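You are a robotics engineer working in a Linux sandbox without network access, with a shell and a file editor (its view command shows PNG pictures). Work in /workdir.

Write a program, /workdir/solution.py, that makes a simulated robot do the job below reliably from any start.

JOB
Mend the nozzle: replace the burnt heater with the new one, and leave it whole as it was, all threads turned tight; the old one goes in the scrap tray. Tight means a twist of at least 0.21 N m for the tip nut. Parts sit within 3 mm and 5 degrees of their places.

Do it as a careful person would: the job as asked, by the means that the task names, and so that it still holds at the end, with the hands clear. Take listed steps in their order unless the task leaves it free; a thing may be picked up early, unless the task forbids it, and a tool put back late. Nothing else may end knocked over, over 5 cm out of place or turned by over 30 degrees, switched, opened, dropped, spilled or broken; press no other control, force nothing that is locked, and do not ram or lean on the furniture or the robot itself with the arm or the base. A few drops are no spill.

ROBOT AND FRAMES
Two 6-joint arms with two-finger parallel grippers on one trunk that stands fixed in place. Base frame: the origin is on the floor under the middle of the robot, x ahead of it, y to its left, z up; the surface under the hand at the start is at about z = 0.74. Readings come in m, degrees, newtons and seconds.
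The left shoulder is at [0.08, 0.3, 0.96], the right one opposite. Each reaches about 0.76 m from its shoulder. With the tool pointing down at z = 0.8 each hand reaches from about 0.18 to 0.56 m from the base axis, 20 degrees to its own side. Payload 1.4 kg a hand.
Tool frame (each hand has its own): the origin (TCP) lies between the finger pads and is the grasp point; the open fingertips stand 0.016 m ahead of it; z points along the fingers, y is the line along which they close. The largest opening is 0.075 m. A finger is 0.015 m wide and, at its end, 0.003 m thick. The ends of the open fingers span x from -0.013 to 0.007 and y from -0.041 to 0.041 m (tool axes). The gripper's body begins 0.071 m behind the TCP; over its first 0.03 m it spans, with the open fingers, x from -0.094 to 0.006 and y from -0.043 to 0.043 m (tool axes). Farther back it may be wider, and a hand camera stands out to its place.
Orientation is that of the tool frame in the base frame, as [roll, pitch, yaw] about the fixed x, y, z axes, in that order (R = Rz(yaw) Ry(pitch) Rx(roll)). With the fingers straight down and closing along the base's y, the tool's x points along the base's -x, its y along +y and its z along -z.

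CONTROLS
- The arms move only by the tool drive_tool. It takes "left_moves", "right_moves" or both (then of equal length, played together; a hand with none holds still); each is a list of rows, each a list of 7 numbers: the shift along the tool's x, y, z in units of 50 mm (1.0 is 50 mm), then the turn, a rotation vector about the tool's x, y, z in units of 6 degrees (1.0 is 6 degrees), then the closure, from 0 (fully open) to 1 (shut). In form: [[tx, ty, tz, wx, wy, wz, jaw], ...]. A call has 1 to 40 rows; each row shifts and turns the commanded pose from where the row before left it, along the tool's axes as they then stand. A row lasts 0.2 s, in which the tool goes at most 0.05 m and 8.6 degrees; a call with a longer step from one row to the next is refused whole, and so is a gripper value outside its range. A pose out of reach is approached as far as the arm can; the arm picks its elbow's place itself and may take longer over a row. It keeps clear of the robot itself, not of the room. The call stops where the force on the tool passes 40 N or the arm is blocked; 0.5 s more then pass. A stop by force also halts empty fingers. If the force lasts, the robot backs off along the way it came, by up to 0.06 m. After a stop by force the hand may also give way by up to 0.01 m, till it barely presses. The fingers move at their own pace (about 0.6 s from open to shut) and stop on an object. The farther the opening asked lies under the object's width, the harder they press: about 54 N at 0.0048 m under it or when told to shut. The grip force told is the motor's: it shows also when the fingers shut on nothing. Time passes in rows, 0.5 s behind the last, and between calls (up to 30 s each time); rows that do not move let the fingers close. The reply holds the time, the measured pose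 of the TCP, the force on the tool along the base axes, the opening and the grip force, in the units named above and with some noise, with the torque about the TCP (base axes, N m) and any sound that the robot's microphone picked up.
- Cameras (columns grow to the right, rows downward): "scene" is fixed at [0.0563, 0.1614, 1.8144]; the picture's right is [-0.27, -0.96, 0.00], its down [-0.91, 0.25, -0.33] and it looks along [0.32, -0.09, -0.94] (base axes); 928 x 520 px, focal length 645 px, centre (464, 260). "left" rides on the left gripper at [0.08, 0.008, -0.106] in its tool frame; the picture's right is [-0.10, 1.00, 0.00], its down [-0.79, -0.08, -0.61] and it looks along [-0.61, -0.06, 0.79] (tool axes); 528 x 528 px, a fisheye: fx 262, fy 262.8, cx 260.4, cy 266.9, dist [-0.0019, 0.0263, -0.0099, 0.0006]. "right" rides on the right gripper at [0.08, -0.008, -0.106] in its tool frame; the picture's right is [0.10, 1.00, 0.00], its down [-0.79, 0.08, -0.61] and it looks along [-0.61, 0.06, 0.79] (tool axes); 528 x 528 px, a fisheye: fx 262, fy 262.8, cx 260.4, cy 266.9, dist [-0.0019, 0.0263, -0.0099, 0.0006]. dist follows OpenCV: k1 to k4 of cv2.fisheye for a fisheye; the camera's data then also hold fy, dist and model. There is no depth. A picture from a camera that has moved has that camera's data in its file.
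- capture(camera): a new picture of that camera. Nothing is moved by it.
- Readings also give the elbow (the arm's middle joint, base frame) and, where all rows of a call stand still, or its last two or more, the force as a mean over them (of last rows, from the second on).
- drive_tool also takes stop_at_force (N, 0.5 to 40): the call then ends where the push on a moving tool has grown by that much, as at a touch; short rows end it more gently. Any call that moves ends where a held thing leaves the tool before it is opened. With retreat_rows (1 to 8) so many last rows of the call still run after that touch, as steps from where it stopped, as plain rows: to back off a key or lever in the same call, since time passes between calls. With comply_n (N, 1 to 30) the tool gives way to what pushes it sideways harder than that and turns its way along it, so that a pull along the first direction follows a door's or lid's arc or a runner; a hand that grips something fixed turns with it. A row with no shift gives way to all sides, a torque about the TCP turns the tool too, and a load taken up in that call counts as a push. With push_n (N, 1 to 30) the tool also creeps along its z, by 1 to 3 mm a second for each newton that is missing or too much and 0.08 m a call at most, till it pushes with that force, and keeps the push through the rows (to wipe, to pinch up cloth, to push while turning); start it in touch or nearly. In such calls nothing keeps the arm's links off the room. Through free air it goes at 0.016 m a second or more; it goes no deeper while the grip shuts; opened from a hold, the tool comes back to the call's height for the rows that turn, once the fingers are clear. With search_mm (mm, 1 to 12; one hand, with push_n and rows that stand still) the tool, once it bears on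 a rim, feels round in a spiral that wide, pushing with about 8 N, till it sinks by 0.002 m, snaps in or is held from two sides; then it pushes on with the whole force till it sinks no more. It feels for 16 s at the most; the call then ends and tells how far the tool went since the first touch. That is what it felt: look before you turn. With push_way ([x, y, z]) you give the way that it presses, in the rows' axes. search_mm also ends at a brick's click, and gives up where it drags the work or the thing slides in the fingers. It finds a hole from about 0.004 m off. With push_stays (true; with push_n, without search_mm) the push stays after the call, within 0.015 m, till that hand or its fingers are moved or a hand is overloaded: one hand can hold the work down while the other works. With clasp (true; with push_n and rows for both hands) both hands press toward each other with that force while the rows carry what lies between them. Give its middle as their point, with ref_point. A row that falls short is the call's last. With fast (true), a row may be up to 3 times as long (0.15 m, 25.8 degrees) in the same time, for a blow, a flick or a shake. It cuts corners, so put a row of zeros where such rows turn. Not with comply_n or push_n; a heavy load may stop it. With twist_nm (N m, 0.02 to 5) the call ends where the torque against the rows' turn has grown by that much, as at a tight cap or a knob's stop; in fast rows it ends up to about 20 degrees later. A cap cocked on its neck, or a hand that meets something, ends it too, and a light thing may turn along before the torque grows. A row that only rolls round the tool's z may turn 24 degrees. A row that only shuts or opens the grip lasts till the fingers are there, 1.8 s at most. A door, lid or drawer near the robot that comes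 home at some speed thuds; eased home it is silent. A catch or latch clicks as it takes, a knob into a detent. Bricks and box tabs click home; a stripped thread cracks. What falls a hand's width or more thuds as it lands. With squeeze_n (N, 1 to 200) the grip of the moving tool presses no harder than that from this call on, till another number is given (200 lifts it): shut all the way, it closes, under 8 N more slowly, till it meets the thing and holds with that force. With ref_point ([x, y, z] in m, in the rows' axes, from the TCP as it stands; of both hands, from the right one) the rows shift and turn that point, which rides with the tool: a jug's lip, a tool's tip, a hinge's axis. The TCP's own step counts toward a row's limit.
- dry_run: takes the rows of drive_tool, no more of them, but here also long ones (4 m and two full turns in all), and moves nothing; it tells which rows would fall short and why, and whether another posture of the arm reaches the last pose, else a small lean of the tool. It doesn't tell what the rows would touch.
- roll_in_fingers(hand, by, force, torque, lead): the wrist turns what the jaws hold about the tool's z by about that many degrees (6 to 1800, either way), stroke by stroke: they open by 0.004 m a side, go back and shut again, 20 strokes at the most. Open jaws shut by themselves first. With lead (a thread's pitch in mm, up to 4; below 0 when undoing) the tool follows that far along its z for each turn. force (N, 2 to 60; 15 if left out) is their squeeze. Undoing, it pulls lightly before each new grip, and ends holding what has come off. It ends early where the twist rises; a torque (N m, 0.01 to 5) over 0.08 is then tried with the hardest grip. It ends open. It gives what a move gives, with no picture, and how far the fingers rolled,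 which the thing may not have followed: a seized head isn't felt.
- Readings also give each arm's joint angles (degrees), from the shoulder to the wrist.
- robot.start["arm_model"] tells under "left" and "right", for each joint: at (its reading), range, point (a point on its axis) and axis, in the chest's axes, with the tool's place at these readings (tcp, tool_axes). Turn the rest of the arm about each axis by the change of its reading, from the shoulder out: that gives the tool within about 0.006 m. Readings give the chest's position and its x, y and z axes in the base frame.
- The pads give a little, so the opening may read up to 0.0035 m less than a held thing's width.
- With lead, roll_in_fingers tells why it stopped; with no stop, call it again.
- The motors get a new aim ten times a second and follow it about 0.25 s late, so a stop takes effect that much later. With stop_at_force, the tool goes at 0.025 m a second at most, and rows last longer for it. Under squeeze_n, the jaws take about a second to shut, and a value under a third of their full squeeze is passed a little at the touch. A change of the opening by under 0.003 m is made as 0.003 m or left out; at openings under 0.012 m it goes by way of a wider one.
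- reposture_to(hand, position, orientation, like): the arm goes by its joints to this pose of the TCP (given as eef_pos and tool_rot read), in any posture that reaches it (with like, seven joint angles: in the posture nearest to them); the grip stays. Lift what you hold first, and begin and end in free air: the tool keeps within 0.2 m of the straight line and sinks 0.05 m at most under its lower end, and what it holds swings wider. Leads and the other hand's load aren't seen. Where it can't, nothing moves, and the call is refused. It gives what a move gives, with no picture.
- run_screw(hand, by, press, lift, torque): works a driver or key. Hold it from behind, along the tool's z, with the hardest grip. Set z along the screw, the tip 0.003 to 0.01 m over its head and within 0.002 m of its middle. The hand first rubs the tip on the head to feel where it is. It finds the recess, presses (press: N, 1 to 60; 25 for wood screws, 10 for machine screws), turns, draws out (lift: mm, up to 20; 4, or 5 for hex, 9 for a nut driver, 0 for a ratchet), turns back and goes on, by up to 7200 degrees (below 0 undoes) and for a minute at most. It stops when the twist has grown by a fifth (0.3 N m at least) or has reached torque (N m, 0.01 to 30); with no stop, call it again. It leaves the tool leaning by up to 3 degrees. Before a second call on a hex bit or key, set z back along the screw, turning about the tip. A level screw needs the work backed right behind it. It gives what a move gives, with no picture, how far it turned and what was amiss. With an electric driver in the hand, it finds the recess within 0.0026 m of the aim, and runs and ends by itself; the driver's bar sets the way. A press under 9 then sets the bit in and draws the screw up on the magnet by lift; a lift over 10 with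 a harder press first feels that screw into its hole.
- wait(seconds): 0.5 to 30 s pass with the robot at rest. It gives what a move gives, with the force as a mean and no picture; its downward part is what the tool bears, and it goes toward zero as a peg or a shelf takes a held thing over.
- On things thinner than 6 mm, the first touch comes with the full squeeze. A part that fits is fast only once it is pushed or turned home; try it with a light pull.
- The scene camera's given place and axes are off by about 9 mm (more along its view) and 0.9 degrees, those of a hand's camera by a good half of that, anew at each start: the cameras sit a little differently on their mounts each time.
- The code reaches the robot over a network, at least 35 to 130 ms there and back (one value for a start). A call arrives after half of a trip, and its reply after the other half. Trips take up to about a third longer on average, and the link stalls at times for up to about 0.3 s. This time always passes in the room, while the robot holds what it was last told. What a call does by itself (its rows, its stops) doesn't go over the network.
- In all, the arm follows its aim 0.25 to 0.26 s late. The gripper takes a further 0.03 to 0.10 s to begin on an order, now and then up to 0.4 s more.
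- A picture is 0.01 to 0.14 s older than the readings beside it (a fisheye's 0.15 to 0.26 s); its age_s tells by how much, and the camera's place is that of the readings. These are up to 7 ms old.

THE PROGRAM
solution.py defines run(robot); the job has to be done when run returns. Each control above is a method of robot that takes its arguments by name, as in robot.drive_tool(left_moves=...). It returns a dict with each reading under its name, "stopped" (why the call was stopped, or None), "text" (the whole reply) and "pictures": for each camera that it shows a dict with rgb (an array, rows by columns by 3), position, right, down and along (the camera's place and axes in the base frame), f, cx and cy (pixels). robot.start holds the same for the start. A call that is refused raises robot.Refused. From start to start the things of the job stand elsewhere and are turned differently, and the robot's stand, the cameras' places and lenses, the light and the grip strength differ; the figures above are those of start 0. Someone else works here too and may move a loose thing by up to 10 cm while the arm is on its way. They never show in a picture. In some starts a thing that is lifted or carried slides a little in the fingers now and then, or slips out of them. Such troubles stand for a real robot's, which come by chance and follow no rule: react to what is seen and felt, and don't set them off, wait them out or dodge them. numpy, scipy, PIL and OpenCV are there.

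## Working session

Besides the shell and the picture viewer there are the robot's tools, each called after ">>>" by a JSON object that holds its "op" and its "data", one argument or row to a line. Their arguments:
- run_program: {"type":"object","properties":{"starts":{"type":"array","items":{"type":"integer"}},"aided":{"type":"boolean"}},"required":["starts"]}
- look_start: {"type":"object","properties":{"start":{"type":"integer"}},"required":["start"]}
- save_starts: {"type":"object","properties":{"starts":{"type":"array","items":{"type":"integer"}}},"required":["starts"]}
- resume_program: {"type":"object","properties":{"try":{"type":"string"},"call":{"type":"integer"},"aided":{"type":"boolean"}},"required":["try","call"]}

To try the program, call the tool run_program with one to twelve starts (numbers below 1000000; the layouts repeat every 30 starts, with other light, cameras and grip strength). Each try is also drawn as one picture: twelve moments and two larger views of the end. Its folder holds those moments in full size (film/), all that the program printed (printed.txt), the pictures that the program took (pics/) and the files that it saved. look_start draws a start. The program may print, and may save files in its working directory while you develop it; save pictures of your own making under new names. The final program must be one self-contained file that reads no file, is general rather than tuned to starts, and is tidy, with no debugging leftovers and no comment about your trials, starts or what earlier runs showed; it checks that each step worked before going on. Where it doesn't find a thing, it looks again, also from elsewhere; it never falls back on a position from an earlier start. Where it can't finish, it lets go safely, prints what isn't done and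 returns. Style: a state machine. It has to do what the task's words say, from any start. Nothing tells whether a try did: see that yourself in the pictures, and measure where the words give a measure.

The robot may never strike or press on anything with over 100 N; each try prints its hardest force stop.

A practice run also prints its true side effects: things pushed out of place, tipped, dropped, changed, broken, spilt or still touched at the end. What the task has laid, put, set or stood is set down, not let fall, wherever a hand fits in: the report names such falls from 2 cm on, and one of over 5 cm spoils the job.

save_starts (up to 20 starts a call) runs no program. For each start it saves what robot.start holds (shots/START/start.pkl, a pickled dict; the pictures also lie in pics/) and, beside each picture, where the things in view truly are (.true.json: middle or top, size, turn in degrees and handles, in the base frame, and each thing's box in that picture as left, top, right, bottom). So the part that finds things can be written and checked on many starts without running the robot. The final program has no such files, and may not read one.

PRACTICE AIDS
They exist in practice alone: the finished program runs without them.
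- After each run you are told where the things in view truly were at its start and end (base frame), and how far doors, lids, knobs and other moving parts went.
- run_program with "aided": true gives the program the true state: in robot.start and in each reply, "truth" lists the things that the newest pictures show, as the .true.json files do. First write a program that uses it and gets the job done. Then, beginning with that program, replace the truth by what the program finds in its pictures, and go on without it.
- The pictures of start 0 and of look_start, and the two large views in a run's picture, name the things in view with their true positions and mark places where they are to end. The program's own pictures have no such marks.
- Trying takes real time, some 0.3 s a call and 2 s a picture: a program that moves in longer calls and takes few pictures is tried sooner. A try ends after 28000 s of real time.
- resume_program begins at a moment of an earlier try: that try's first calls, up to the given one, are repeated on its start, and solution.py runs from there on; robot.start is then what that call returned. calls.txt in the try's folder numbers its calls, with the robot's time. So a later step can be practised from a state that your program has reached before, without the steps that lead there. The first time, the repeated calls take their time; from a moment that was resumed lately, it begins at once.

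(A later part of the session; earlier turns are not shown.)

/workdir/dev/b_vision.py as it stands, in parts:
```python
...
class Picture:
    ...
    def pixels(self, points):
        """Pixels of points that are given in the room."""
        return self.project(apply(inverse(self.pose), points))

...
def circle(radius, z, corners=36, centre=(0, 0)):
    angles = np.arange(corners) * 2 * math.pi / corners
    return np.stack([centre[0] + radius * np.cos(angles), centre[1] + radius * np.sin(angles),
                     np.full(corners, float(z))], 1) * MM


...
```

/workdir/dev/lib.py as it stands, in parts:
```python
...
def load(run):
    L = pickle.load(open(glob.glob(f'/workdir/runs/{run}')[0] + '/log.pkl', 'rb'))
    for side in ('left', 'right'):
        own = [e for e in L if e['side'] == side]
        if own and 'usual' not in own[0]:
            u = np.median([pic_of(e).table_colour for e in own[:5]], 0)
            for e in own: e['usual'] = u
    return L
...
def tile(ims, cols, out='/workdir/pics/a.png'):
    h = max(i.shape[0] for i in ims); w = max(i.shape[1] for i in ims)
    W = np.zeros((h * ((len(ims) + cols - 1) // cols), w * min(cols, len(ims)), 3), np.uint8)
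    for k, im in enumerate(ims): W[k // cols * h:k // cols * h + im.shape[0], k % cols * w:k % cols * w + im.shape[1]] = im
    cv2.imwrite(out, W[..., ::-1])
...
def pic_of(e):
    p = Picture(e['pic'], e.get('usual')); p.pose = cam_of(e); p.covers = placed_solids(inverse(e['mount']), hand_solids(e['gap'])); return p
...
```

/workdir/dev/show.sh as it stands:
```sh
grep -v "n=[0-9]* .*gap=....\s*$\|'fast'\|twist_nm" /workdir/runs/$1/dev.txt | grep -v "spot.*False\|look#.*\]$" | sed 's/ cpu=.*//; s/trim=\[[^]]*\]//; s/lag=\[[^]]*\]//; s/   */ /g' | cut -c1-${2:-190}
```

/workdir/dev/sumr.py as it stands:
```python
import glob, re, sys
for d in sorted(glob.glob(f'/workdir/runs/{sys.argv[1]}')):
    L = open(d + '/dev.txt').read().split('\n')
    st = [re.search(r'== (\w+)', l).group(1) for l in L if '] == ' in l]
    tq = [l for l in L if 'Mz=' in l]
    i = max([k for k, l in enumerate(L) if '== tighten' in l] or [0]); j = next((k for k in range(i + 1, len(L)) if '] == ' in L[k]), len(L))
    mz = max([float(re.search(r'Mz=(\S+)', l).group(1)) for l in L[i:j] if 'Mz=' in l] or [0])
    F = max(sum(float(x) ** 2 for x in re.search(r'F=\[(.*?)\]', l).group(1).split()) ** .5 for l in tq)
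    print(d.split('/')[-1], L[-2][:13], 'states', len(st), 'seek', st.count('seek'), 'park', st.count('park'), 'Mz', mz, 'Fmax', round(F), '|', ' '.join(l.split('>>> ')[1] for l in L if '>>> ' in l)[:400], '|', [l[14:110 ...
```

```bash
cd /workdir/dev; python3 sumr.py '033_*' | cut -c1-600; sh show.sh 033_start0 | grep -n ">>>\|== " | tail -50 | cut -c1-170
```

```text
033_start0 [ 811 2253.3] states 61 seek 9 park 9 Mz 0 Fmax 11 | Trouble: (test drop) the tip cap has left the fingers. Trouble: (test drop) the shield tube has left the fingers. Trouble: (test drop) the burnt heater has left the fingers. Trouble: (test drop) the new heater has left the fingers. Trouble: the shield tube isn't where it was. Trouble: the shield tube isn't where it was. Trouble: the shield tube isn't where it was. Trouble: the shield tube isn't wh | ["!! None ['heard: pop']", "!! None ['heard: thud']", "!! None ['heard: thud']", "!! None ['heard: thud']"]
033_start26 [ 440  639.8] states 38 seek 4 park 11 Mz 0 Fmax 12 | Trouble: (test drop) the tip cap has left the fingers. Trouble: (test drop) the tip nut has left the fingers. Trouble: (test drop) the insulating ring has left the fingers. Trouble: (test drop) the burnt heater has left the fingers. Trouble: no place for the burnt heater stays bare. Trouble: no place for the burnt heater stays bare. Trouble: no place for the burnt heater stays bare. Trouble: no pl | ["!! None ['heard: pop']", "!! None ['heard: thud']", "!! None ['heard: thud']", "!! None ['heard: thud']"]
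033_start27 [ 494  673.0] states 60 seek 3 park 23 Mz 0 Fmax 11 | Trouble: (test drop) the tip cap has left the fingers. Trouble: (test drop) the tip nut has left the fingers. Trouble: (test drop) the burnt heater has left the fingers. Trouble: the burnt heater came to rest 25 mm off the surface. Trouble: the left hand was stopped: stopped in row 4 (left hand): the arm was blocked; the commanded pose is now the measured one. Trouble: the burnt heater came to res | ["!! None ['heard: pop']", "!! None ['heard: thud, thud']", "!! None ['heard: thud']", "!! None ['the left forearm leant on somethi
033_start28 [ 377  632.7] states 22 seek 1 park 4 Mz 0 Fmax 11 | Trouble: the burnt heater has left the fingers. Trouble: (test drop) the burnt heater has left the fingers. The burnt heater is nowhere to be seen. Not done: the new heater isn't fitted; the shield tube isn't fitted; the insulating ring isn't fitted; the tip nut isn't fitted; the tip cap isn't fitted; the tip nut isn't tightened; the burnt heater isn't in the scrap tray. | ["!! None ['heard: pop']", '!! stopped in row 17 (left hand): the held thing left the tool; the commanded pose is now the', "!! None ['heard: thud']"]
033_start3 [ 901 1719.3] states 74 seek 13 park 9 Mz 0 Fmax 11 | Trouble: (test drop) the tip cap has left the fingers. Trouble: (test drop) the tip nut has left the fingers. Trouble: the shield tube has left the fingers. Trouble: (test drop) the burnt heater has left the fingers. Trouble: (test drop) the new heater has left the fingers. Trouble: the shield tube has left the fingers. Trouble: the insulating ring isn't where it was. Trouble: no hand can get at t | ["!! None ['heard: pop']", "!! None ['heard: thud, thud']", "!! None ['heard: thud']", '!! stopped in row 11 (left hand): the held t
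033_start7 [1023 1403.7] states 62 seek 3 park 10 Mz 0.49 Fmax 10 | Trouble: (test drop) the tip nut has left the fingers. Trouble: (test drop) the shield tube has left the fingers. Trouble: (test drop) the new heater has left the fingers. The nozzle is mended. | ["!! None ['heard: pop']", "!! None ['heard: thud']"]
76:[ 333 769.9] == park part=burnt heater arm=left stack=0
78:[ 336 775.5] >>> Trouble: (test drop) the burnt heater has left the fingers.
79:[ 336 775.5] == recover part=burnt heater arm=left stack=0
80:[ 339 778.6] == seek part=burnt heater arm=left stack=0
82:[ 342 782.3] == pick_up part=burnt heater arm=left stack=0
87:[ 357 803.5] == park part=burnt heater arm=left stack=0
90:[ 371 824.7] == pick_up part=burnt heater arm=left stack=0
95:[ 385 847.4] == park part=burnt heater arm=left stack=0
98:[ 398 868.1] == pick_up part=burnt heater arm=left stack=0
99:[ 399 878.2] == pick_up part=burnt heater arm=right stack=0
104:[ 412 898.2] == scrap part=burnt heater arm=right stack=0
107:[ 415 903.0] == scrap part=burnt heater arm=right stack=0
111:[ 428 918.0] == pick_up part=new heater arm=right stack=0
112:[ 429 922.5] == pick_up part=new heater arm=left stack=0
117:[ 443 942.8] == put_on part=new heater arm=left stack=0
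119:[ 446 948.3] >>> Trouble: (test drop) the new heater has left the fingers.
120:[ 446 948.3] == recover part=new heater arm=left stack=0
121:[ 449 951.5] == seek part=new heater arm=left stack=0
123:[ 452 954.7] == pick_up part=new heater arm=left stack=0
128:[ 465 972.9] == park part=new heater arm=left stack=0
131:[ 480 999.0] == pick_up part=new heater arm=left stack=0
136:[ 495 1018.3] == park part=new heater arm=left stack=0
139:[ 509 1039.7] == pick_up part=new heater arm=left stack=0
144:[ 523 1059.6] == put_on part=new heater arm=left stack=0
147:[ 558 1103.0] == leave_on part=new heater arm=left stack=0
149:[ 563 1108.0] == pick_up part=shield tube arm=left stack=1
150:[ 564 1114.3] == pick_up part=shield tube arm=right stack=1
151:[ 568 1122.4] >>> Trouble: the shield tube isn't where it was.
152:[ 568 1122.4] == recover part=shield tube arm=right stack=1
153:[ 570 1127.8] == seek part=shield tube arm=right stack=1
155:[ 635 1451.8] == pick_up part=shield tube arm=right stack=1
156:[ 639 1465.9] >>> Trouble: the shield tube isn't where it was.
157:[ 639 1465.9] == recover part=shield tube arm=right stack=1
158:[ 641 1470.1] == seek part=shield tube arm=right stack=1
160:[ 706 1788.7] == pick_up part=shield tube arm=right stack=1
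161:[ 710 1806.2] >>> Trouble: the shield tube isn't where it was.
162:[ 710 1806.2] == recover part=shield tube arm=right stack=1
163:[ 712 1810.5] == seek part=shield tube arm=right stack=1
165:[ 780 2146.9] == pick_up part=shield tube arm=right stack=1
166:[ 784 2165.8] >>> Trouble: the shield tube isn't where it was.
167:[ 784 2165.8] == recover part=shield tube arm=right stack=1
168:[ 786 2170.7] == seek part=shield tube arm=right stack=1
170:[ 789 2174.8] == pick_up part=shield tube arm=right stack=1
171:[ 793 2189.0] >>> Trouble: the shield tube isn't where it was.
172:[ 793 2189.0] == recover part=shield tube arm=right stack=1
173:[ 795 2193.6] == seek part=shield tube arm=right stack=1
175:[ 804 2227.3] == pick_up part=shield tube arm=right stack=1
176:[ 808 2242.3] >>> Trouble: the shield tube isn't where it was.
177:[ 808 2242.3] == wind_up part=shield tube arm=right stack=1
178:[ 811 2253.3] >>> Not done: the shield tube isn't fitted; the insulating ring isn't fitted; the tip nut isn't fitted; the tip cap isn't fitted; the tip nut isn't tigh
```

```bash
cd /workdir/dev; grep -n "spot shield tube\|look#" /workdir/runs/033_start0/dev.txt | grep -v "False\s*$" | sed 's/trim=\[[^]]*\]//; s/   */ /g' | awk -F'[][]' '$2+0>=225' | grep -B1 "spot shield" | cut -c1-220 | head -70
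```

```text
265:[ 254 401.9] look#25 sighted=True 
266:[ 254 401.9] spot shield tube r=0.3 -> False False ('true', array([217.1, 189.3, 759. ]), 90, [(0.21, 1), (0.16, 0), (0.15, -1), (0.15, -1)])
268:[ 257 416.0] look#26 sighted=True 
269:[ 257 416.0] spot shield tube r=0.3 -> False False ('true', array([217.1, 189.3, 759. ]), 90, [(0.26, 0), (0.26, 0), (0.22, -1), (0.2, 0)])
271:[ 260 432.3] look#27 sighted=True 
272:[ 260 432.3] spot shield tube r=0.3 -> False False ('true', array([217.1, 189.3, 759. ]), 90, [(0.36, 0), (0.34, 0), (0.33, 0), (0.26, -1)])
274:[ 263 444.4] look#28 sighted=True 
275:[ 263 444.4] spot shield tube r=0.3 -> False False ('true', array([217.1, 189.3, 759. ]), 90, [(0.22, -1), (0.16, 1), (0.16, 0), (0.14, -1)])
277:[ 267 460.1] look#29 sighted=True 
278:[ 267 460.1] spot shield tube r=0.3 -> False False ('true', array([217.1, 189.3, 759. ]), 90, [(0.26, -1), (0.15, 1), (0.11, 0), (0.1, 0)])
280:[ 270 476.7] look#30 sighted=True 
281:[ 270 476.7] spot shield tube r=0.3 -> False False ('true', array([217.1, 189.3, 759. ]), 90, [(0.28, -1), (0.21, 0), (0.18, 0), (0.18, 0)])
283:[ 273 495.4] look#31 sighted=True 
284:[ 273 495.4] spot shield tube r=0.3 -> False False ('true', array([217.1, 189.3, 759. ]), 90, [(0.17, 1), (0.15, 1), (0.14, 0), (0.12, 0)])
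286:[ 276 510.6] look#32 sighted=True 
287:[ 276 510.6] spot shield tube r=0.3 -> False False ('true', array([217.1, 189.3, 759. ]), 90, [(0.24, -1), (0.18, 1), (0.18, -1), (0.17, 1)])
289:[ 279 527.1] look#33 sighted=True 
290:[ 279 527.1] spot shield tube r=0.3 -> False False ('true', array([217.1, 189.3, 759. ]), 90, [(0.22, -1), (0.16, -1), (0.15, 0), (0.12, 1)])
292:[ 282 543.7] look#34 sighted=False 
293:[ 282 543.7] spot shield tube r=0.3 -> False False ('true', array([217.1, 189.3, 759. ]), 90, [(0.25, -1), (0.21, 1), (0.17, -1), (0.14, 1)])
295:[ 285 562.1] look#35 sighted=False 
296:[ 285 562.1] spot shield tube r=0.3 -> False False ('true', array([217.1, 189.3, 759. ]), 90, [(0.27, -1), (0.18, 1), (0.16, -1), (0.16, -1)])
298:[ 288 577.3] look#36 sighted=True 
299:[ 288 577.3] spot shield tube r=0.3 -> False False ('true', array([217.1, 189.3, 759. ]), 90, [(0.22, -1), (0.2, 0), (0.18, 0), (0.17, 0)])
301:[ 291 593.6] look#37 sighted=True 
302:[ 291 593.6] spot shield tube r=0.3 -> False False ('true', array([217.1, 189.3, 759. ]), 90, [(0.17, 0), (0.16, 0), (0.16, 0), (0.14, 0)])
304:[ 294 610.5] look#38 sighted=True 
305:[ 294 610.5] spot shield tube r=0.3 -> False False ('true', array([217.1, 189.3, 759. ]), 90, [(0.24, -1), (0.18, 0), (0.17, 0), (0.15, 1)])
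307:[ 297 629.3] look#39 sighted=True 
308:[ 297 629.3] spot shield tube r=0.3 -> False False ('true', array([217.1, 189.3, 759. ]), 90, [(0.2, 0), (0.19, 0), (0.1, 0), (0.09, 0)])
310:[ 300 644.2] look#40 sighted=True 
311:[ 300 644.2] spot shield tube r=0.3 -> False False ('true', array([217.1, 189.3, 759. ]), 90, [(0.25, 1), (0.18, 0), (0.18, 0), (0.16, -1)])
315:[ 307 672.6] look#41 sighted=False 
316:[ 307 672.6] spot shield tube r=0.3 -> False False ('true', array([217.1, 189.3, 759. ]), 90, [(0.25, 0), (0.25, 0), (0.23, 0), (0.16, 0)])
318:[ 310 688.7] look#42 sighted=False 
319:[ 310 688.7] spot shield tube r=0.3 -> False False ('true', array([217.1, 189.3, 759. ]), 90, [(0.18, 0), (0.16, 1), (0.14, 0), (0.14, 0)])
321:[ 313 706.9] look#43 sighted=False 
322:[ 313 706.9] spot shield tube r=0.3 -> False False ('true', array([217.1, 189.3, 759. ]), 90, [(0.28, 0), (0.28, 0), (0.26, 0), (0.25, 0)])
324:[ 316 722.1] look#44 sighted=False 
325:[ 316 722.1] spot shield tube r=0.3 -> False False ('true', array([217.1, 189.3, 759. ]), 90, [(0.21, 0), (0.2, 0), (0.19, 0), (0.14, 0)])
327:[ 319 736.3] look#45 sighted=False 
328:[ 319 736.3] spot shield tube r=0.3 -> True [ 280.1 -567.8 758.3] axis=[ 0.97 0.23 -0. ] err=[ 87.3 -751.2 -0.8] truetilt=90 scores=[(0.74, 0), (0.73, 0), (0.65, 0), (0.27, 0)]
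--
591:[ 568 1122.4] look#86 sighted=False 
592:[ 568 1122.4] spot shield tube r=0.025 -> False False ('true', array([217.1, 189.3, 759. ]), 90, [(0.08, 0), (0.08, 0), (0.05, 0), (0.05, 0)])
593:[ 568 1122.4] spot shield tube r=0.125 -> False False ('true', array([217.1, 189.3, 759. ]), 90, [(0.24, 0), (0.21, 0), (0.18, 0), (0.13, 0)])
600:[ 573 1134.1] look#87 sighted=False 
601:[ 573 1134.1] spot shield tube r=0.3 -> False False ('true', array([217.1, 189.3, 759. ]), 90, [(0.18, 0), (0.15, 0), (0.15, 0), (0.14, 0)])
603:[ 576 1149.7] look#88 sighted=False 
604:[ 576 1149.7] spot shield tube r=0.3 -> False False ('true', array([217.1, 189.3, 759. ]), 90, [(0.22, 0), (0.21, 0), (0.19, 0), (0.15, 0)])
606:[ 579 1167.0] look#89 sighted=False 
607:[ 579 1167.0] spot shield tube r=0.3 -> False False ('true', array([217.1, 189.3, 759. ]), 90, [(0.16, 0), (0.16, 0), (0.14, 0), (0.14, 0)])
609:[ 582 1182.0] look#90 sighted=False 
610:[ 582 1182.0] spot shield tube r=0.3 -> False False ('true', array([217.1, 189.3, 759. ]), 90, [(0.21, 0), (0.18, 0), (0.17, 0), (0.15, 0)])
613:[ 586 1199.9] look#91 sighted=True 
614:[ 586 1199.9] spot shield tube r=0.3 -> False False ('true', array([217.1, 189.3, 759. ]), 90, [(0.26, -1), (0.16, 1), (0.0, -1), (0.0, 0)])
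616:[ 589 1217.3] look#92 sighted=True 
617:[ 589 1217.3] spot shield tube r=0.3 -> False False ('true', array([217.1, 189.3, 759. ]), 90, [(0.26, -1), (0.19, 0), (0.18, 0), (0.16, 1)])
619:[ 592 1236.8] look#93 sighted=True 
620:[ 592 1236.8] spot shield tube r=0.3 -> False False ('true', array([217.1, 189.3, 759. ]), 90, [(0.24, 1), (0.22, -1), (0.11, 0), (0.11, 0)])
622:[ 595 1253.0] look#94 sighted=True 
623:[ 595 1253.0] spot shield tube r=0.3 -> False False ('true', array([217.1, 189.3, 759. ]), 90, [(0.24, -1), (0.18, 0), (0.18, -1), (0.17, 0)])
625:[ 598 1270.4] look#95 sighted=True 
626:[ 598 1270.4] spot shield tube r=0.3 -> False False ('true', array([217.1, 189.3, 759. ]), 90, [(0.2, -1), (0.15, -1), (0.15, 1), (0.13, 1)])
628:[ 601 1287.4] look#96 sighted=False 
629:[ 601 1287.4] spot shield tube r=0.3 -> False False ('true', array([217.1, 189.3, 759. ]), 90, [(0.37, -1), (0.23, -1), (0.21, 1), (0.19, -1)])
631:[ 604 1307.0] look#97 sighted=False 
632:[ 604 1307.0] spot shield tube r=0.3 -> False False ('true', array([217.1, 189.3, 759. ]), 90, [(0.24, -1), (0.17, -1), (0.17, -1), (0.16, 1)])
634:[ 607 1323.0] look#98 sighted=True 
635:[ 607 1323.0] spot shield tube r=0.3 -> False False ('true', array([217.1, 189.3, 759. ]), 90, [(0.21, -1), (0.17, 0), (0.15, 1), (0.14, 0)])
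```

View /workdir/runs/033_start0/film.png

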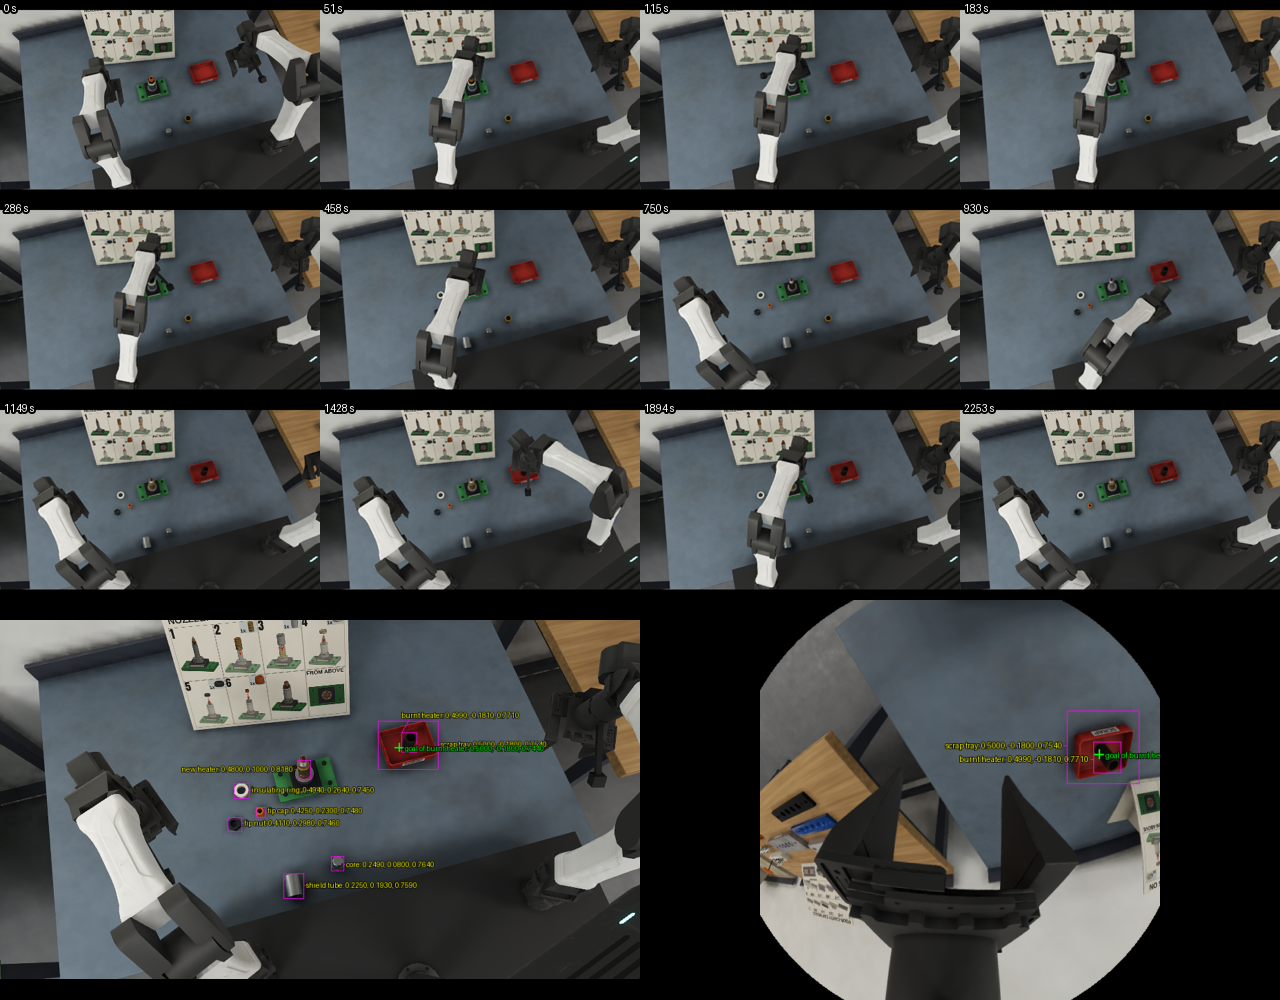

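```bash
cd /workdir/dev; cat > t18.py <<'E'
from lib import *
L = load('033_start0')
ims=[]
for k in (25,26,27,28,29,33,36,40,45):
    e=L[k]; p=pic_of(e)
    im=(255*(p.rgb/255)**.75).astype(np.uint8).copy()
    c=p.pixels(np.array([.2171,.1893,.759])).round().astype(int)
    cv2.circle(im,tuple(int(x) for x in c),22,(255,0,255),1)
    c=p.pixels(np.array([.28,-.568,.759])).round().astype(int)
    cv2.circle(im,tuple(int(x) for x in c),22,(0,255,0),1)
    cv2.putText(im,str(k),(5,20),0,.7,(255,255,0),1)
    ims.append(cv2.resize(im,None,fx=.8,fy=.8))
tile(ims,3)
E
python3 t18.py; cat a_geom.py | head -120
```

```text
import contextlib
import itertools
import math
from collections import Counter, namedtuple
from functools import cached_property, partial

import cv2
import numpy as np
from scipy.spatial import ConvexHull
from scipy.spatial.transform import Rotation

# ---------------------------------------------------------------------------
# Geometry helpers. Lengths are in metres, angles in degrees, poses are 4 x 4.
# ---------------------------------------------------------------------------
MM = 0.001
UP = np.array([0.0, 0.0, 1.0])
TABLE_Z = 0.74


def unit(v):
    v = np.asarray(v, float)
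    return v / (np.linalg.norm(v, axis=-1, keepdims=True) + 1e-12)


def length(v):
    return float(np.linalg.norm(v))


def turn(vector):
    """Rotation matrix of a rotation vector."""
    return cv2.Rodrigues(np.radians(np.asarray(vector, float)))[0]


def turn_of(matrix):
    return Rotation.from_matrix(matrix).as_rotvec(degrees=True)


def pose(position=(0, 0, 0), rotation=None):
    result = np.eye(4)
    result[:3, 3] = position
    if rotation is not None:
        result[:3, :3] = rotation
    return result


def inverse(p):
    return pose(-p[:3, :3].T @ p[:3, 3], p[:3, :3].T)


def apply(p, points):
    return np.asarray(points, float) @ p[:3, :3].T + p[:3, 3]


def shifted(p, shift):
    return pose(p[:3, 3] + shift, p[:3, :3])


def raised(p, height):
    return shifted(p, height * UP)


def nudged(p, step):
    """Shift a pose by step[:3] and turn it about its own origin by step[3:]."""
    return pose(p[:3, 3] + step[:3], turn(step[3:]) @ p[:3, :3])


def difference(a, b):
    """The step that nudges b onto a."""
    return np.r_[a[:3, 3] - b[:3, 3], turn_of(a[:3, :3] @ b[:3, :3].T)]


def hand_axes(heading, tilt):
    """Fingers down and leaning by tilt toward the heading, jaws level."""
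    return turn([0, 0, heading]) @ turn([0, -tilt, 0]) @ np.diag([-1.0, 1.0, -1.0])


def bearing(v):
    return math.degrees(math.atan2(v[1], v[0]))


def heading_of(tool):
    return wrapped(bearing(tool[:3, 1]) - 90)


def direction(heading):
    return np.array([math.cos(math.radians(heading)), math.sin(math.radians(heading)), 0.0])


def over(where, half_x, half_y, points):
    """Whether points lie over a rectangle round a pose."""
    return (np.abs(apply(inverse(where), points)[..., :2]) < [half_x, half_y]).all(-1)


def wrapped(angle, period=360.0):
    return (angle + period / 2) % period - period / 2


# ---------------------------------------------------------------------------
# Kinematics, with the errors that lie between the readings and the real hand
# ---------------------------------------------------------------------------
JOINTS = [0, 1, 3, 4, 5, 6]


class Chain:
    """The arm as its readings describe it."""

    def __init__(self, start, side):
        model = start["arm_model"][side]
        chest = np.array(start["chest position"], float)
        chest = np.round(chest, 3)
        self.rest = np.array(model["at"], float)[JOINTS]
        self.limits = np.array(model["range"], float)[JOINTS]
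        self.points = np.array(model["point"], float)[JOINTS] + chest
        self.axes = unit(np.array(model["axis"], float)[JOINTS])
        axes = Rotation.from_matrix(np.array(model["tool_axes"]).T).as_matrix()
        self.tool = pose(np.array(model["tcp"]) + chest, axes)

    def frames(self, q):
        """Tool pose, and each joint's axis and a point on it."""
        rotation, shift = np.eye(3), np.zeros(3)
```

View /workdir/pics/a.png

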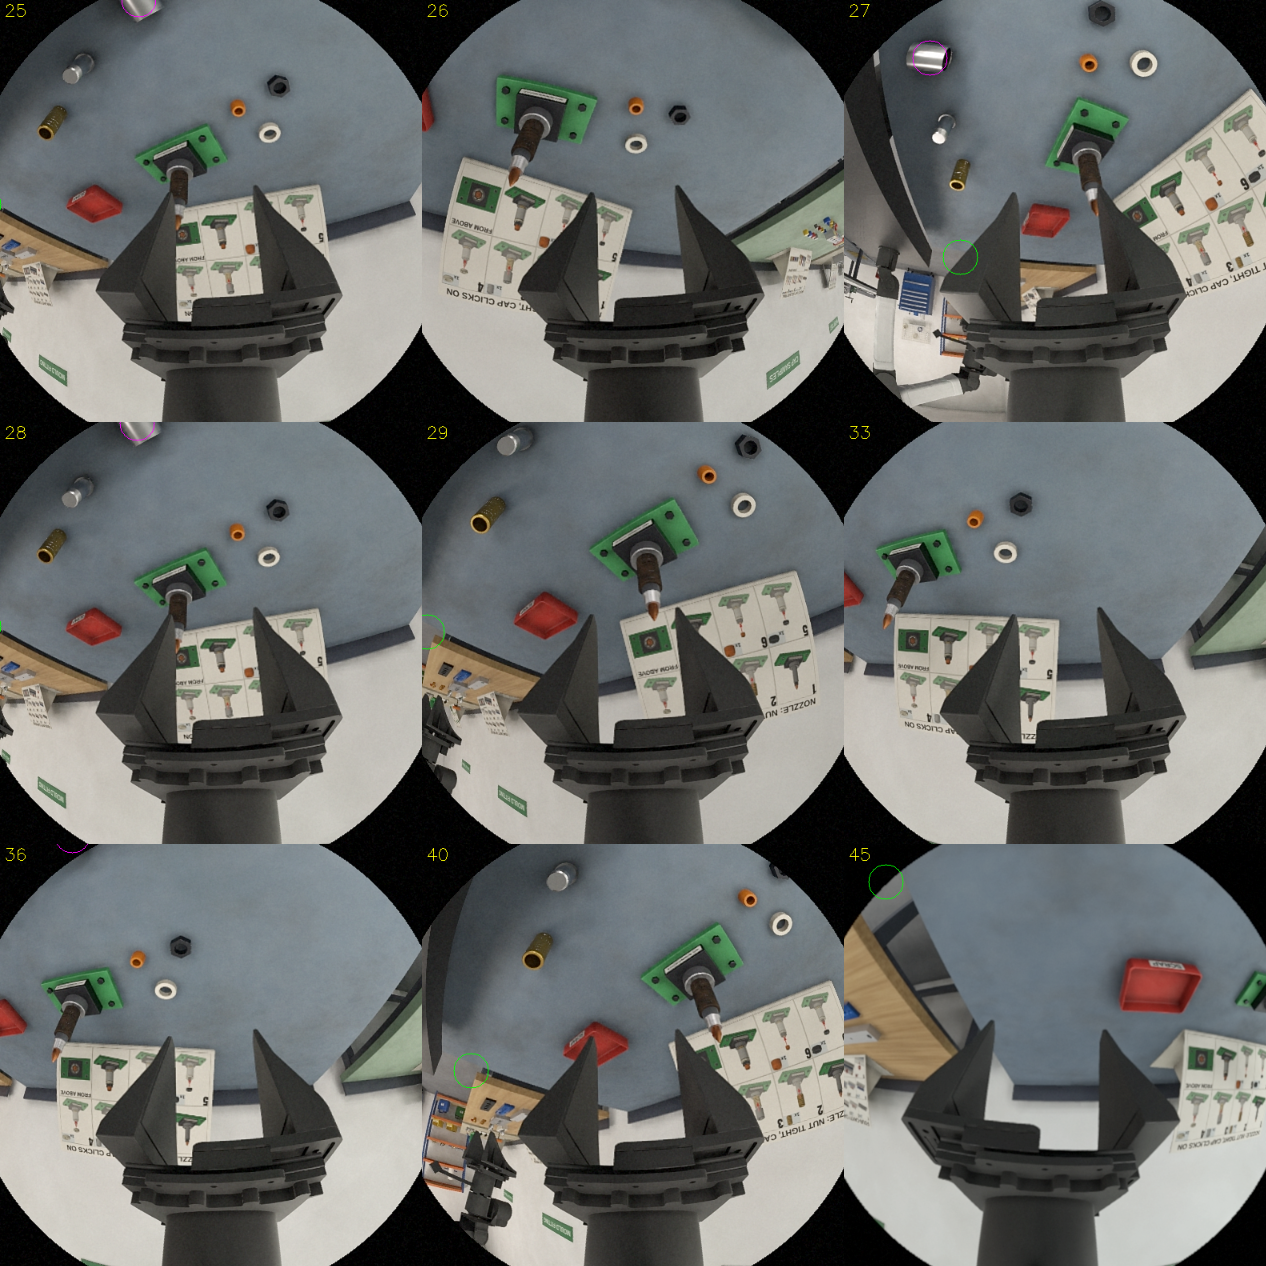

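```bash
cd /workdir/dev; sh show.sh 033_start26 230 | tail -62 | head -40; echo; sh show.sh 033_start27 230 | grep -n "" | sed -n '/test drop) the burnt/,$p' | head -50
```

```text
[ 272 421.0] == park part=burnt heater arm=left stack=0
[ 275 427.6] look#32 sighted=False held share=0.26 foot_in_tool=[-17.6 20. 11.5] axis=[ 0.669 -0.702 -0.245] lean=89.4 foot=[ -99.4 -181.4 72.5] err=[11.1 -9.5 1.8] truetilt=89
[ 278 431.2] look#33 sighted=True held share=0.20 foot_in_tool=[-17.6 20. 11.5] axis=[ 0.669 -0.702 -0.245] lean=89.7 foot=[-101.5 -137.7 72.4] err=[11.2 -9.7 -1.5] truetilt=89
[ 281 434.9] look#34 sighted=False held share=0.12 foot_in_tool=[-17.6 20. 11.5] axis=[ 0.669 -0.702 -0.245] lean=89.4 foot=[-144.3 -207. 74.9] err=[ 9.2 -12.5 -0.8] truetilt=89
[ 284 438.4] look#35 sighted=False held share=0.15 foot_in_tool=[-17.6 20. 11.5] axis=[ 0.669 -0.702 -0.245] lean=89.7 foot=[-100.3 -169.3 77.2] err=[12.4 -9. -0.6] truetilt=91
[ 287 442.8] look#36 sighted=False held share=0.13 foot_in_tool=[-17.6 20. 11.5] axis=[ 0.669 -0.702 -0.245] lean=89.1 foot=[-147.5 -175.8 74.9] err=[ 8.1 -13.2 0.3] truetilt=90
[ 290 446.2] look#37 sighted=True held share=0.17 foot_in_tool=[-17.6 20. 11.5] axis=[ 0.669 -0.702 -0.245] lean=89.4 foot=[ -99.6 -140.4 76.3] err=[ 11.2 -10. -0.4] truetilt=91
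[ 290 446.2] >>> Trouble: no place for the burnt heater stays bare.
[ 290 446.2] == recover part=burnt heater arm=left stack=0
[ 292 448.6] == park part=burnt heater arm=left stack=0
[ 295 451.9] look#38 sighted=False held share=0.13 foot_in_tool=[-17.6 20. 11.5] axis=[ 0.669 -0.702 -0.245] lean=89.3 foot=[-146.3 -204.3 75.9] err=[ 9. -13. 0.2] truetilt=91
[ 298 455.6] look#39 sighted=False held share=0.25 foot_in_tool=[-17.6 20. 11.5] axis=[ 0.669 -0.702 -0.245] lean=89.8 foot=[ -99.3 -168.9 77. ] err=[12.4 -8.7 1.1] truetilt=95
[ 301 460.2] look#40 sighted=False held share=0.15 foot_in_tool=[-17.6 20. 11.5] axis=[ 0.669 -0.702 -0.245] lean=88.9 foot=[-146.6 -176.8 74.9] err=[ 7.9 -14.2 2.4] truetilt=94
[ 304 464.1] look#41 sighted=True held share=0.15 foot_in_tool=[-17.6 20. 11.5] axis=[ 0.669 -0.702 -0.245] lean=89.8 foot=[-100.6 -140.4 76.1] err=[11.3 -9.2 0.2] truetilt=95
[ 307 468.0] look#42 sighted=False held share=0.20 foot_in_tool=[-17.6 20. 11.5] axis=[ 0.669 -0.702 -0.245] lean=89.2 foot=[-147.8 -206.1 75.8] err=[ 8.7 -12.8 1.2] truetilt=95
[ 310 471.6] look#43 sighted=False held share=0.17 foot_in_tool=[-17.6 20. 11.5] axis=[ 0.669 -0.702 -0.245] lean=89.5 foot=[-102.3 -168.6 76.7] err=[12.3 -8.4 0.9] truetilt=95
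[ 310 471.6] >>> Trouble: no place for the burnt heater stays bare.
[ 310 471.6] == recover part=burnt heater arm=left stack=0
[ 312 474.0] == park part=burnt heater arm=left stack=0
[ 315 477.5] look#44 sighted=True held share=0.19 foot_in_tool=[-17.6 20. 11.5] axis=[ 0.669 -0.702 -0.245] lean=89.2 foot=[-131.5 -138.9 75.2] err=[ 11.1 -10.5 0.6] truetilt=94
[ 318 482.1] look#45 sighted=False held share=0.12 foot_in_tool=[-17.6 20. 11.5] axis=[ 0.669 -0.702 -0.245] lean=89.6 foot=[-146.1 -239.2 75.4] err=[ 9. -12.4 1.6] truetilt=95
[ 321 485.6] look#46 sighted=False held share=0.25 foot_in_tool=[-17.6 20. 11.5] axis=[ 0.669 -0.702 -0.245] lean=89.7 foot=[-100.5 -201.7 76.8] err=[12.3 -8.9 1. ] truetilt=95
[ 324 489.3] look#47 sighted=True held share=0.18 foot_in_tool=[-17.6 20. 11.5] axis=[ 0.669 -0.702 -0.245] lean=89.0 foot=[-100.9 -149.7 75.6] err=[11.7 -7.4 2.1] truetilt=95
[ 327 493.4] look#48 sighted=False held share=0.26 foot_in_tool=[-17.6 20. 11.5] axis=[ 0.669 -0.702 -0.245] lean=89.5 foot=[-129. -239.6 77.1] err=[ 9. -12.4 3.3] truetilt=95
[ 330 497.1] look#49 sighted=False held share=0.27 foot_in_tool=[-17.6 20. 11.5] axis=[ 0.669 -0.702 -0.245] lean=89.4 foot=[-100.4 -183.8 74.3] err=[11.2 -8.8 2.5] truetilt=95
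[ 330 497.1] >>> Trouble: no place for the burnt heater stays bare.
[ 330 497.1] == recover part=burnt heater arm=left stack=0
[ 332 499.4] == park part=burnt heater arm=left stack=0
[ 336 503.7] look#50 sighted=False held share=0.14 foot_in_tool=[-17.6 20. 11.5] axis=[ 0.669 -0.702 -0.245] lean=89.2 foot=[-130.8 -155.7 75. ] err=[ 10.1 -10.3 2.4] truetilt=95
[ 339 507.2] look#51 sighted=True held share=0.12 foot_in_tool=[-17.6 20. 11.5] axis=[ 0.669 -0.702 -0.245] lean=89.3 foot=[-100.9 -105.6 75.6] err=[10.7 -9.2 1.9] truetilt=95
[ 342 511.2] look#52 sighted=False held share=0.13 foot_in_tool=[-17.6 20. 11.5] axis=[ 0.669 -0.702 -0.245] lean=89.4 foot=[-130.2 -205.6 74.7] err=[ 9.2 -12.7 3. ] truetilt=95
[ 345 514.9] look#53 sighted=False held share=0.13 foot_in_tool=[-17.6 20. 11.5] axis=[ 0.669 -0.702 -0.245] lean=89.4 foot=[-100.9 -151.7 75.3] err=[11.7 -8.2 2.6] truetilt=95
[ 348 519.0] look#54 sighted=False held share=0.14 foot_in_tool=[-17.6 20. 11.5] axis=[ 0.669 -0.702 -0.245] lean=89.6 foot=[-130. -238.1 75.3] err=[ 8.8 -13. 3.5] truetilt=96
[ 351 522.5] look#55 sighted=False held share=0.31 foot_in_tool=[-17.6 20. 11.5] axis=[ 0.669 -0.702 -0.245] lean=89.7 foot=[-101.5 -185.2 73.3] err=[11.2 -9.3 2.4] truetilt=95
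[ 351 522.5] >>> Trouble: no place for the burnt heater stays bare.
[ 351 522.5] == recover part=burnt heater arm=left stack=0
[ 353 525.0] == park part=burnt heater arm=left stack=0
[ 356 528.4] look#56 sighted=False held share=0.21 foot_in_tool=[-17.6 20. 11.5] axis=[ 0.669 -0.702 -0.245] lean=89.2 foot=[-132.7 -156.4 74.7] err=[ 10.1 -11.1 2.1] truetilt=95
[ 359 531.8] look#57 sighted=True held share=0.18 foot_in_tool=[-17.6 20. 11.5] axis=[ 0.669 -0.702 -0.245] lean=89.4 foot=[ -99.6 -103. 76.4] err=[10.9 -8.7 1.7] truetilt=95
[ 362 535.6] look#58 sighted=False held share=0.13 foot_in_tool=[-17.6 20. 11.5] axis=[ 0.669 -0.702 -0.245] lean=89.5 foot=[-129.1 -189.9 74. ] err=[ 9.1 -11.8 2.2] truetilt=96

76:[ 274 411.1] >>> Trouble: (test drop) the burnt heater has left the fingers.
77:[ 274 411.1] == recover part=burnt heater arm=left stack=0
78:[ 277 413.9] == seek part=burnt heater arm=left stack=0
79:[ 280 416.6] spot burnt heater r=0.3 -> True [360.8 -89.1 754.3] axis=[-0.63 0.78 0.01] err=[-0.7 0.6 -0.4] truetilt=90 scores=[(0.55, 0), (0.54, 0), (0.53, 0), (0.51, 0)]
80:[ 280 416.6] == pick_up part=burnt heater arm=left stack=0
81:[ 284 425.7] spot burnt heater r=0.025 -> True [360.8 -89.5 753.8] axis=[-0.63 0.78 -0.01] err=[-0.7 0.3 -1.5] truetilt=90 scores=[(0.66, 0), (0.65, 0), (0.11, 0), (0.1, 0)]
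82:[ 287 428.4] spot burnt heater r=0.025 -> True [359.8 -89.5 753.3] axis=[-0.62 0.78 -0. ] err=[-1.4 0.4 -1.7] truetilt=90 scores=[(0.58, 0), (0.57, 0), (0.15, 0), (0.1, 0)]
83:[ 291 433.0] l n=0 grip=[-134.2 -121. 13.2] hd=-122.4 F=[-0. 1. 0.] Mz=0.04 gap=60.4 {'squeeze_n': 40}
84:[ 294 435.6] look#34 sighted=False held share=0.91 foot_in_tool=[-8.9 26.4 10. ] axis=[ 0.309 -0.945 -0.109] lean=88.8 foot=[-119.1 -140.8 69.4] err=[-0.4 -0.2 -1. ] truetilt=91
85:[ 294 435.6] == park part=burnt heater arm=left stack=0
86:[ 298 442.2] look#35 sighted=True held share=0.90 foot_in_tool=[-8.9 26.4 10. ] axis=[ 0.309 -0.945 -0.109] lean=88.8 foot=[-101. -49.6 72.5] err=[-0.2 -0. -0.9] truetilt=91
87:[ 309 453.8] spot burnt heater r=0.075 -> True [325.3 -14.3 754.2] axis=[0.99 0.1 0. ] err=[-0.4 -0.4 -0.8] truetilt=90 scores=[(0.82, 0), (0.82, 0), (0.12, 0), (0.1, 0)]
88:[ 309 453.8] == pick_up part=burnt heater arm=left stack=0
89:[ 313 463.0] spot burnt heater r=0.025 -> True [325.5 -14.7 754.3] axis=[ 0.99 0.1 -0.01] err=[-0.2 -0.9 -1.1] truetilt=90 scores=[(0.62, 0), (0.62, 0), (0.16, 1), (0.08, 0)]
90:[ 316 465.9] spot burnt heater r=0.025 -> True [324.6 -15. 754.9] axis=[ 0.99 0.1 -0.02] err=[-1.1 -1.1 -0.8] truetilt=90 scores=[(0.62, 0), (0.27, 0), (0.13, 1), (0.09, 0)]
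91:[ 322 472.9] l n=0 grip=[-138.7 -66.5 12.7] hd=5.8 F=[-1. -0. 0.] Mz=-0.02 gap=28.9 {'squeeze_n': 40}
92:[ 325 475.5] look#39 sighted=False held share=0.69 foot_in_tool=[-40. -0.1 16.8] axis=[ 0.961 0.002 -0.278] lean=87.9 foot=[-101.8 -58.5 70.1] err=[-1.3 -1.5 0.1] truetilt=91
93:[ 325 475.5] == park part=burnt heater arm=left stack=0
94:[ 329 482.8] look#40 sighted=False held share=0.83 foot_in_tool=[-40.1 -0.2 16.9] axis=[ 0.961 0.006 -0.277] lean=39.8 foot=[-147.6 -38.2 69.8] err=[-0.6 1. -0.1] truetilt=139
95:[ 330 484.4] !! None ['the left forearm leant on something, up to 16 N']
96:[ 331 485.5] !! None ['the left forearm leant on something, up to 16 N']
97:[ 332 486.9] !! None ['the left forearm leant on something, up to 11 N']
98:[ 332 486.9] >>> Trouble: the burnt heater came to rest 25 mm off the surface.
99:[ 332 486.9] == recover part=burnt heater arm=left stack=0
100:[ 333 487.6] !! None ['the left forearm leant on something, up to 11 N']
101:[ 334 489.2] !! None ['the left forearm leant on something, up to 7 N']
102:[ 334 489.2] == park part=burnt heater arm=left stack=0
103:[ 337 491.4] look#41 sighted=False held share=0.88 foot_in_tool=[-40.2 -0.2 17. ] axis=[ 0.961 0.006 -0.276] lean=39.8 foot=[-146.9 -38.6 69.1] err=[0.1 0.6 0.2] truetilt=139
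104:[ 338 492.9] !! stopped in row 4 (left hand): the arm was blocked; the commanded pose is now the measured one ['the left forearm leant on something, up to 24 N', 'stops so far: 1', 'stopped in row 4 (left hand): the arm was blocke
105:[ 338 492.9] >>> Trouble: the left hand was stopped: stopped in row 4 (left hand): the arm was blocked; the commanded pose is now the measured one.
106:[ 338 492.9] == recover part=burnt heater arm=left stack=0
107:[ 339 493.6] !! None ['the left forearm leant on something, up to 4 N', 'stops so far: 1']
108:[ 340 495.2] !! None ['stops so far: 1']
109:[ 340 495.2] == park part=burnt heater arm=left stack=0
110:[ 341 496.4] !! None ['stops so far: 1']
111:[ 342 497.1] !! None ['stops so far: 1']
112:[ 343 498.2] !! None ['stops so far: 1']
113:[ 344 498.2] look#42 sighted=False held share=0.79 foot_in_tool=[-39.9 -0.2 16.9] axis=[ 0.96 0.005 -0.279] lean=39.3 foot=[-146.6 -40. 72.3] err=[ 0.4 1.5 -0.4] truetilt=140
114:[ 345 500.0] !! None ['the left forearm leant on something, up to 23 N', 'stops so far: 1']
115:[ 346 501.0] !! None ['the left forearm leant on something, up to 23 N', 'stops so far: 1']
116:[ 347 502.4] !! None ['the left forearm leant on something, up to 11 N', 'stops so far: 1']
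117:[ 347 502.4] >>> Trouble: the burnt heater came to rest 27 mm off the surface.
118:[ 347 502.4] == recover part=burnt heater arm=left stack=0
119:[ 348 503.1] !! None ['the left forearm leant on something, up to 10 N', 'stops so far: 1']
120:[ 349 504.7] !! None ['the left forearm leant on something, up to 7 N', 'stops so far: 1']
121:[ 349 504.7] == park part=burnt heater arm=left stack=0
122:[ 350 505.9] !! None ['stops so far: 1']
123:[ 351 506.9] !! None ['stops so far: 1']
124:[ 352 506.9] look#43 sighted=False held share=0.80 foot_in_tool=[-40.1 -0.2 16.9] axis=[ 0.961 0.007 -0.276] lean=39.8 foot=[-146.1 -37.1 70.8] err=[ 0. 1.1 -0.1] truetilt=139
125:[ 353 508.8] !! None ['the left forearm leant on something, up to 19 N', 'stops so far: 1']
```

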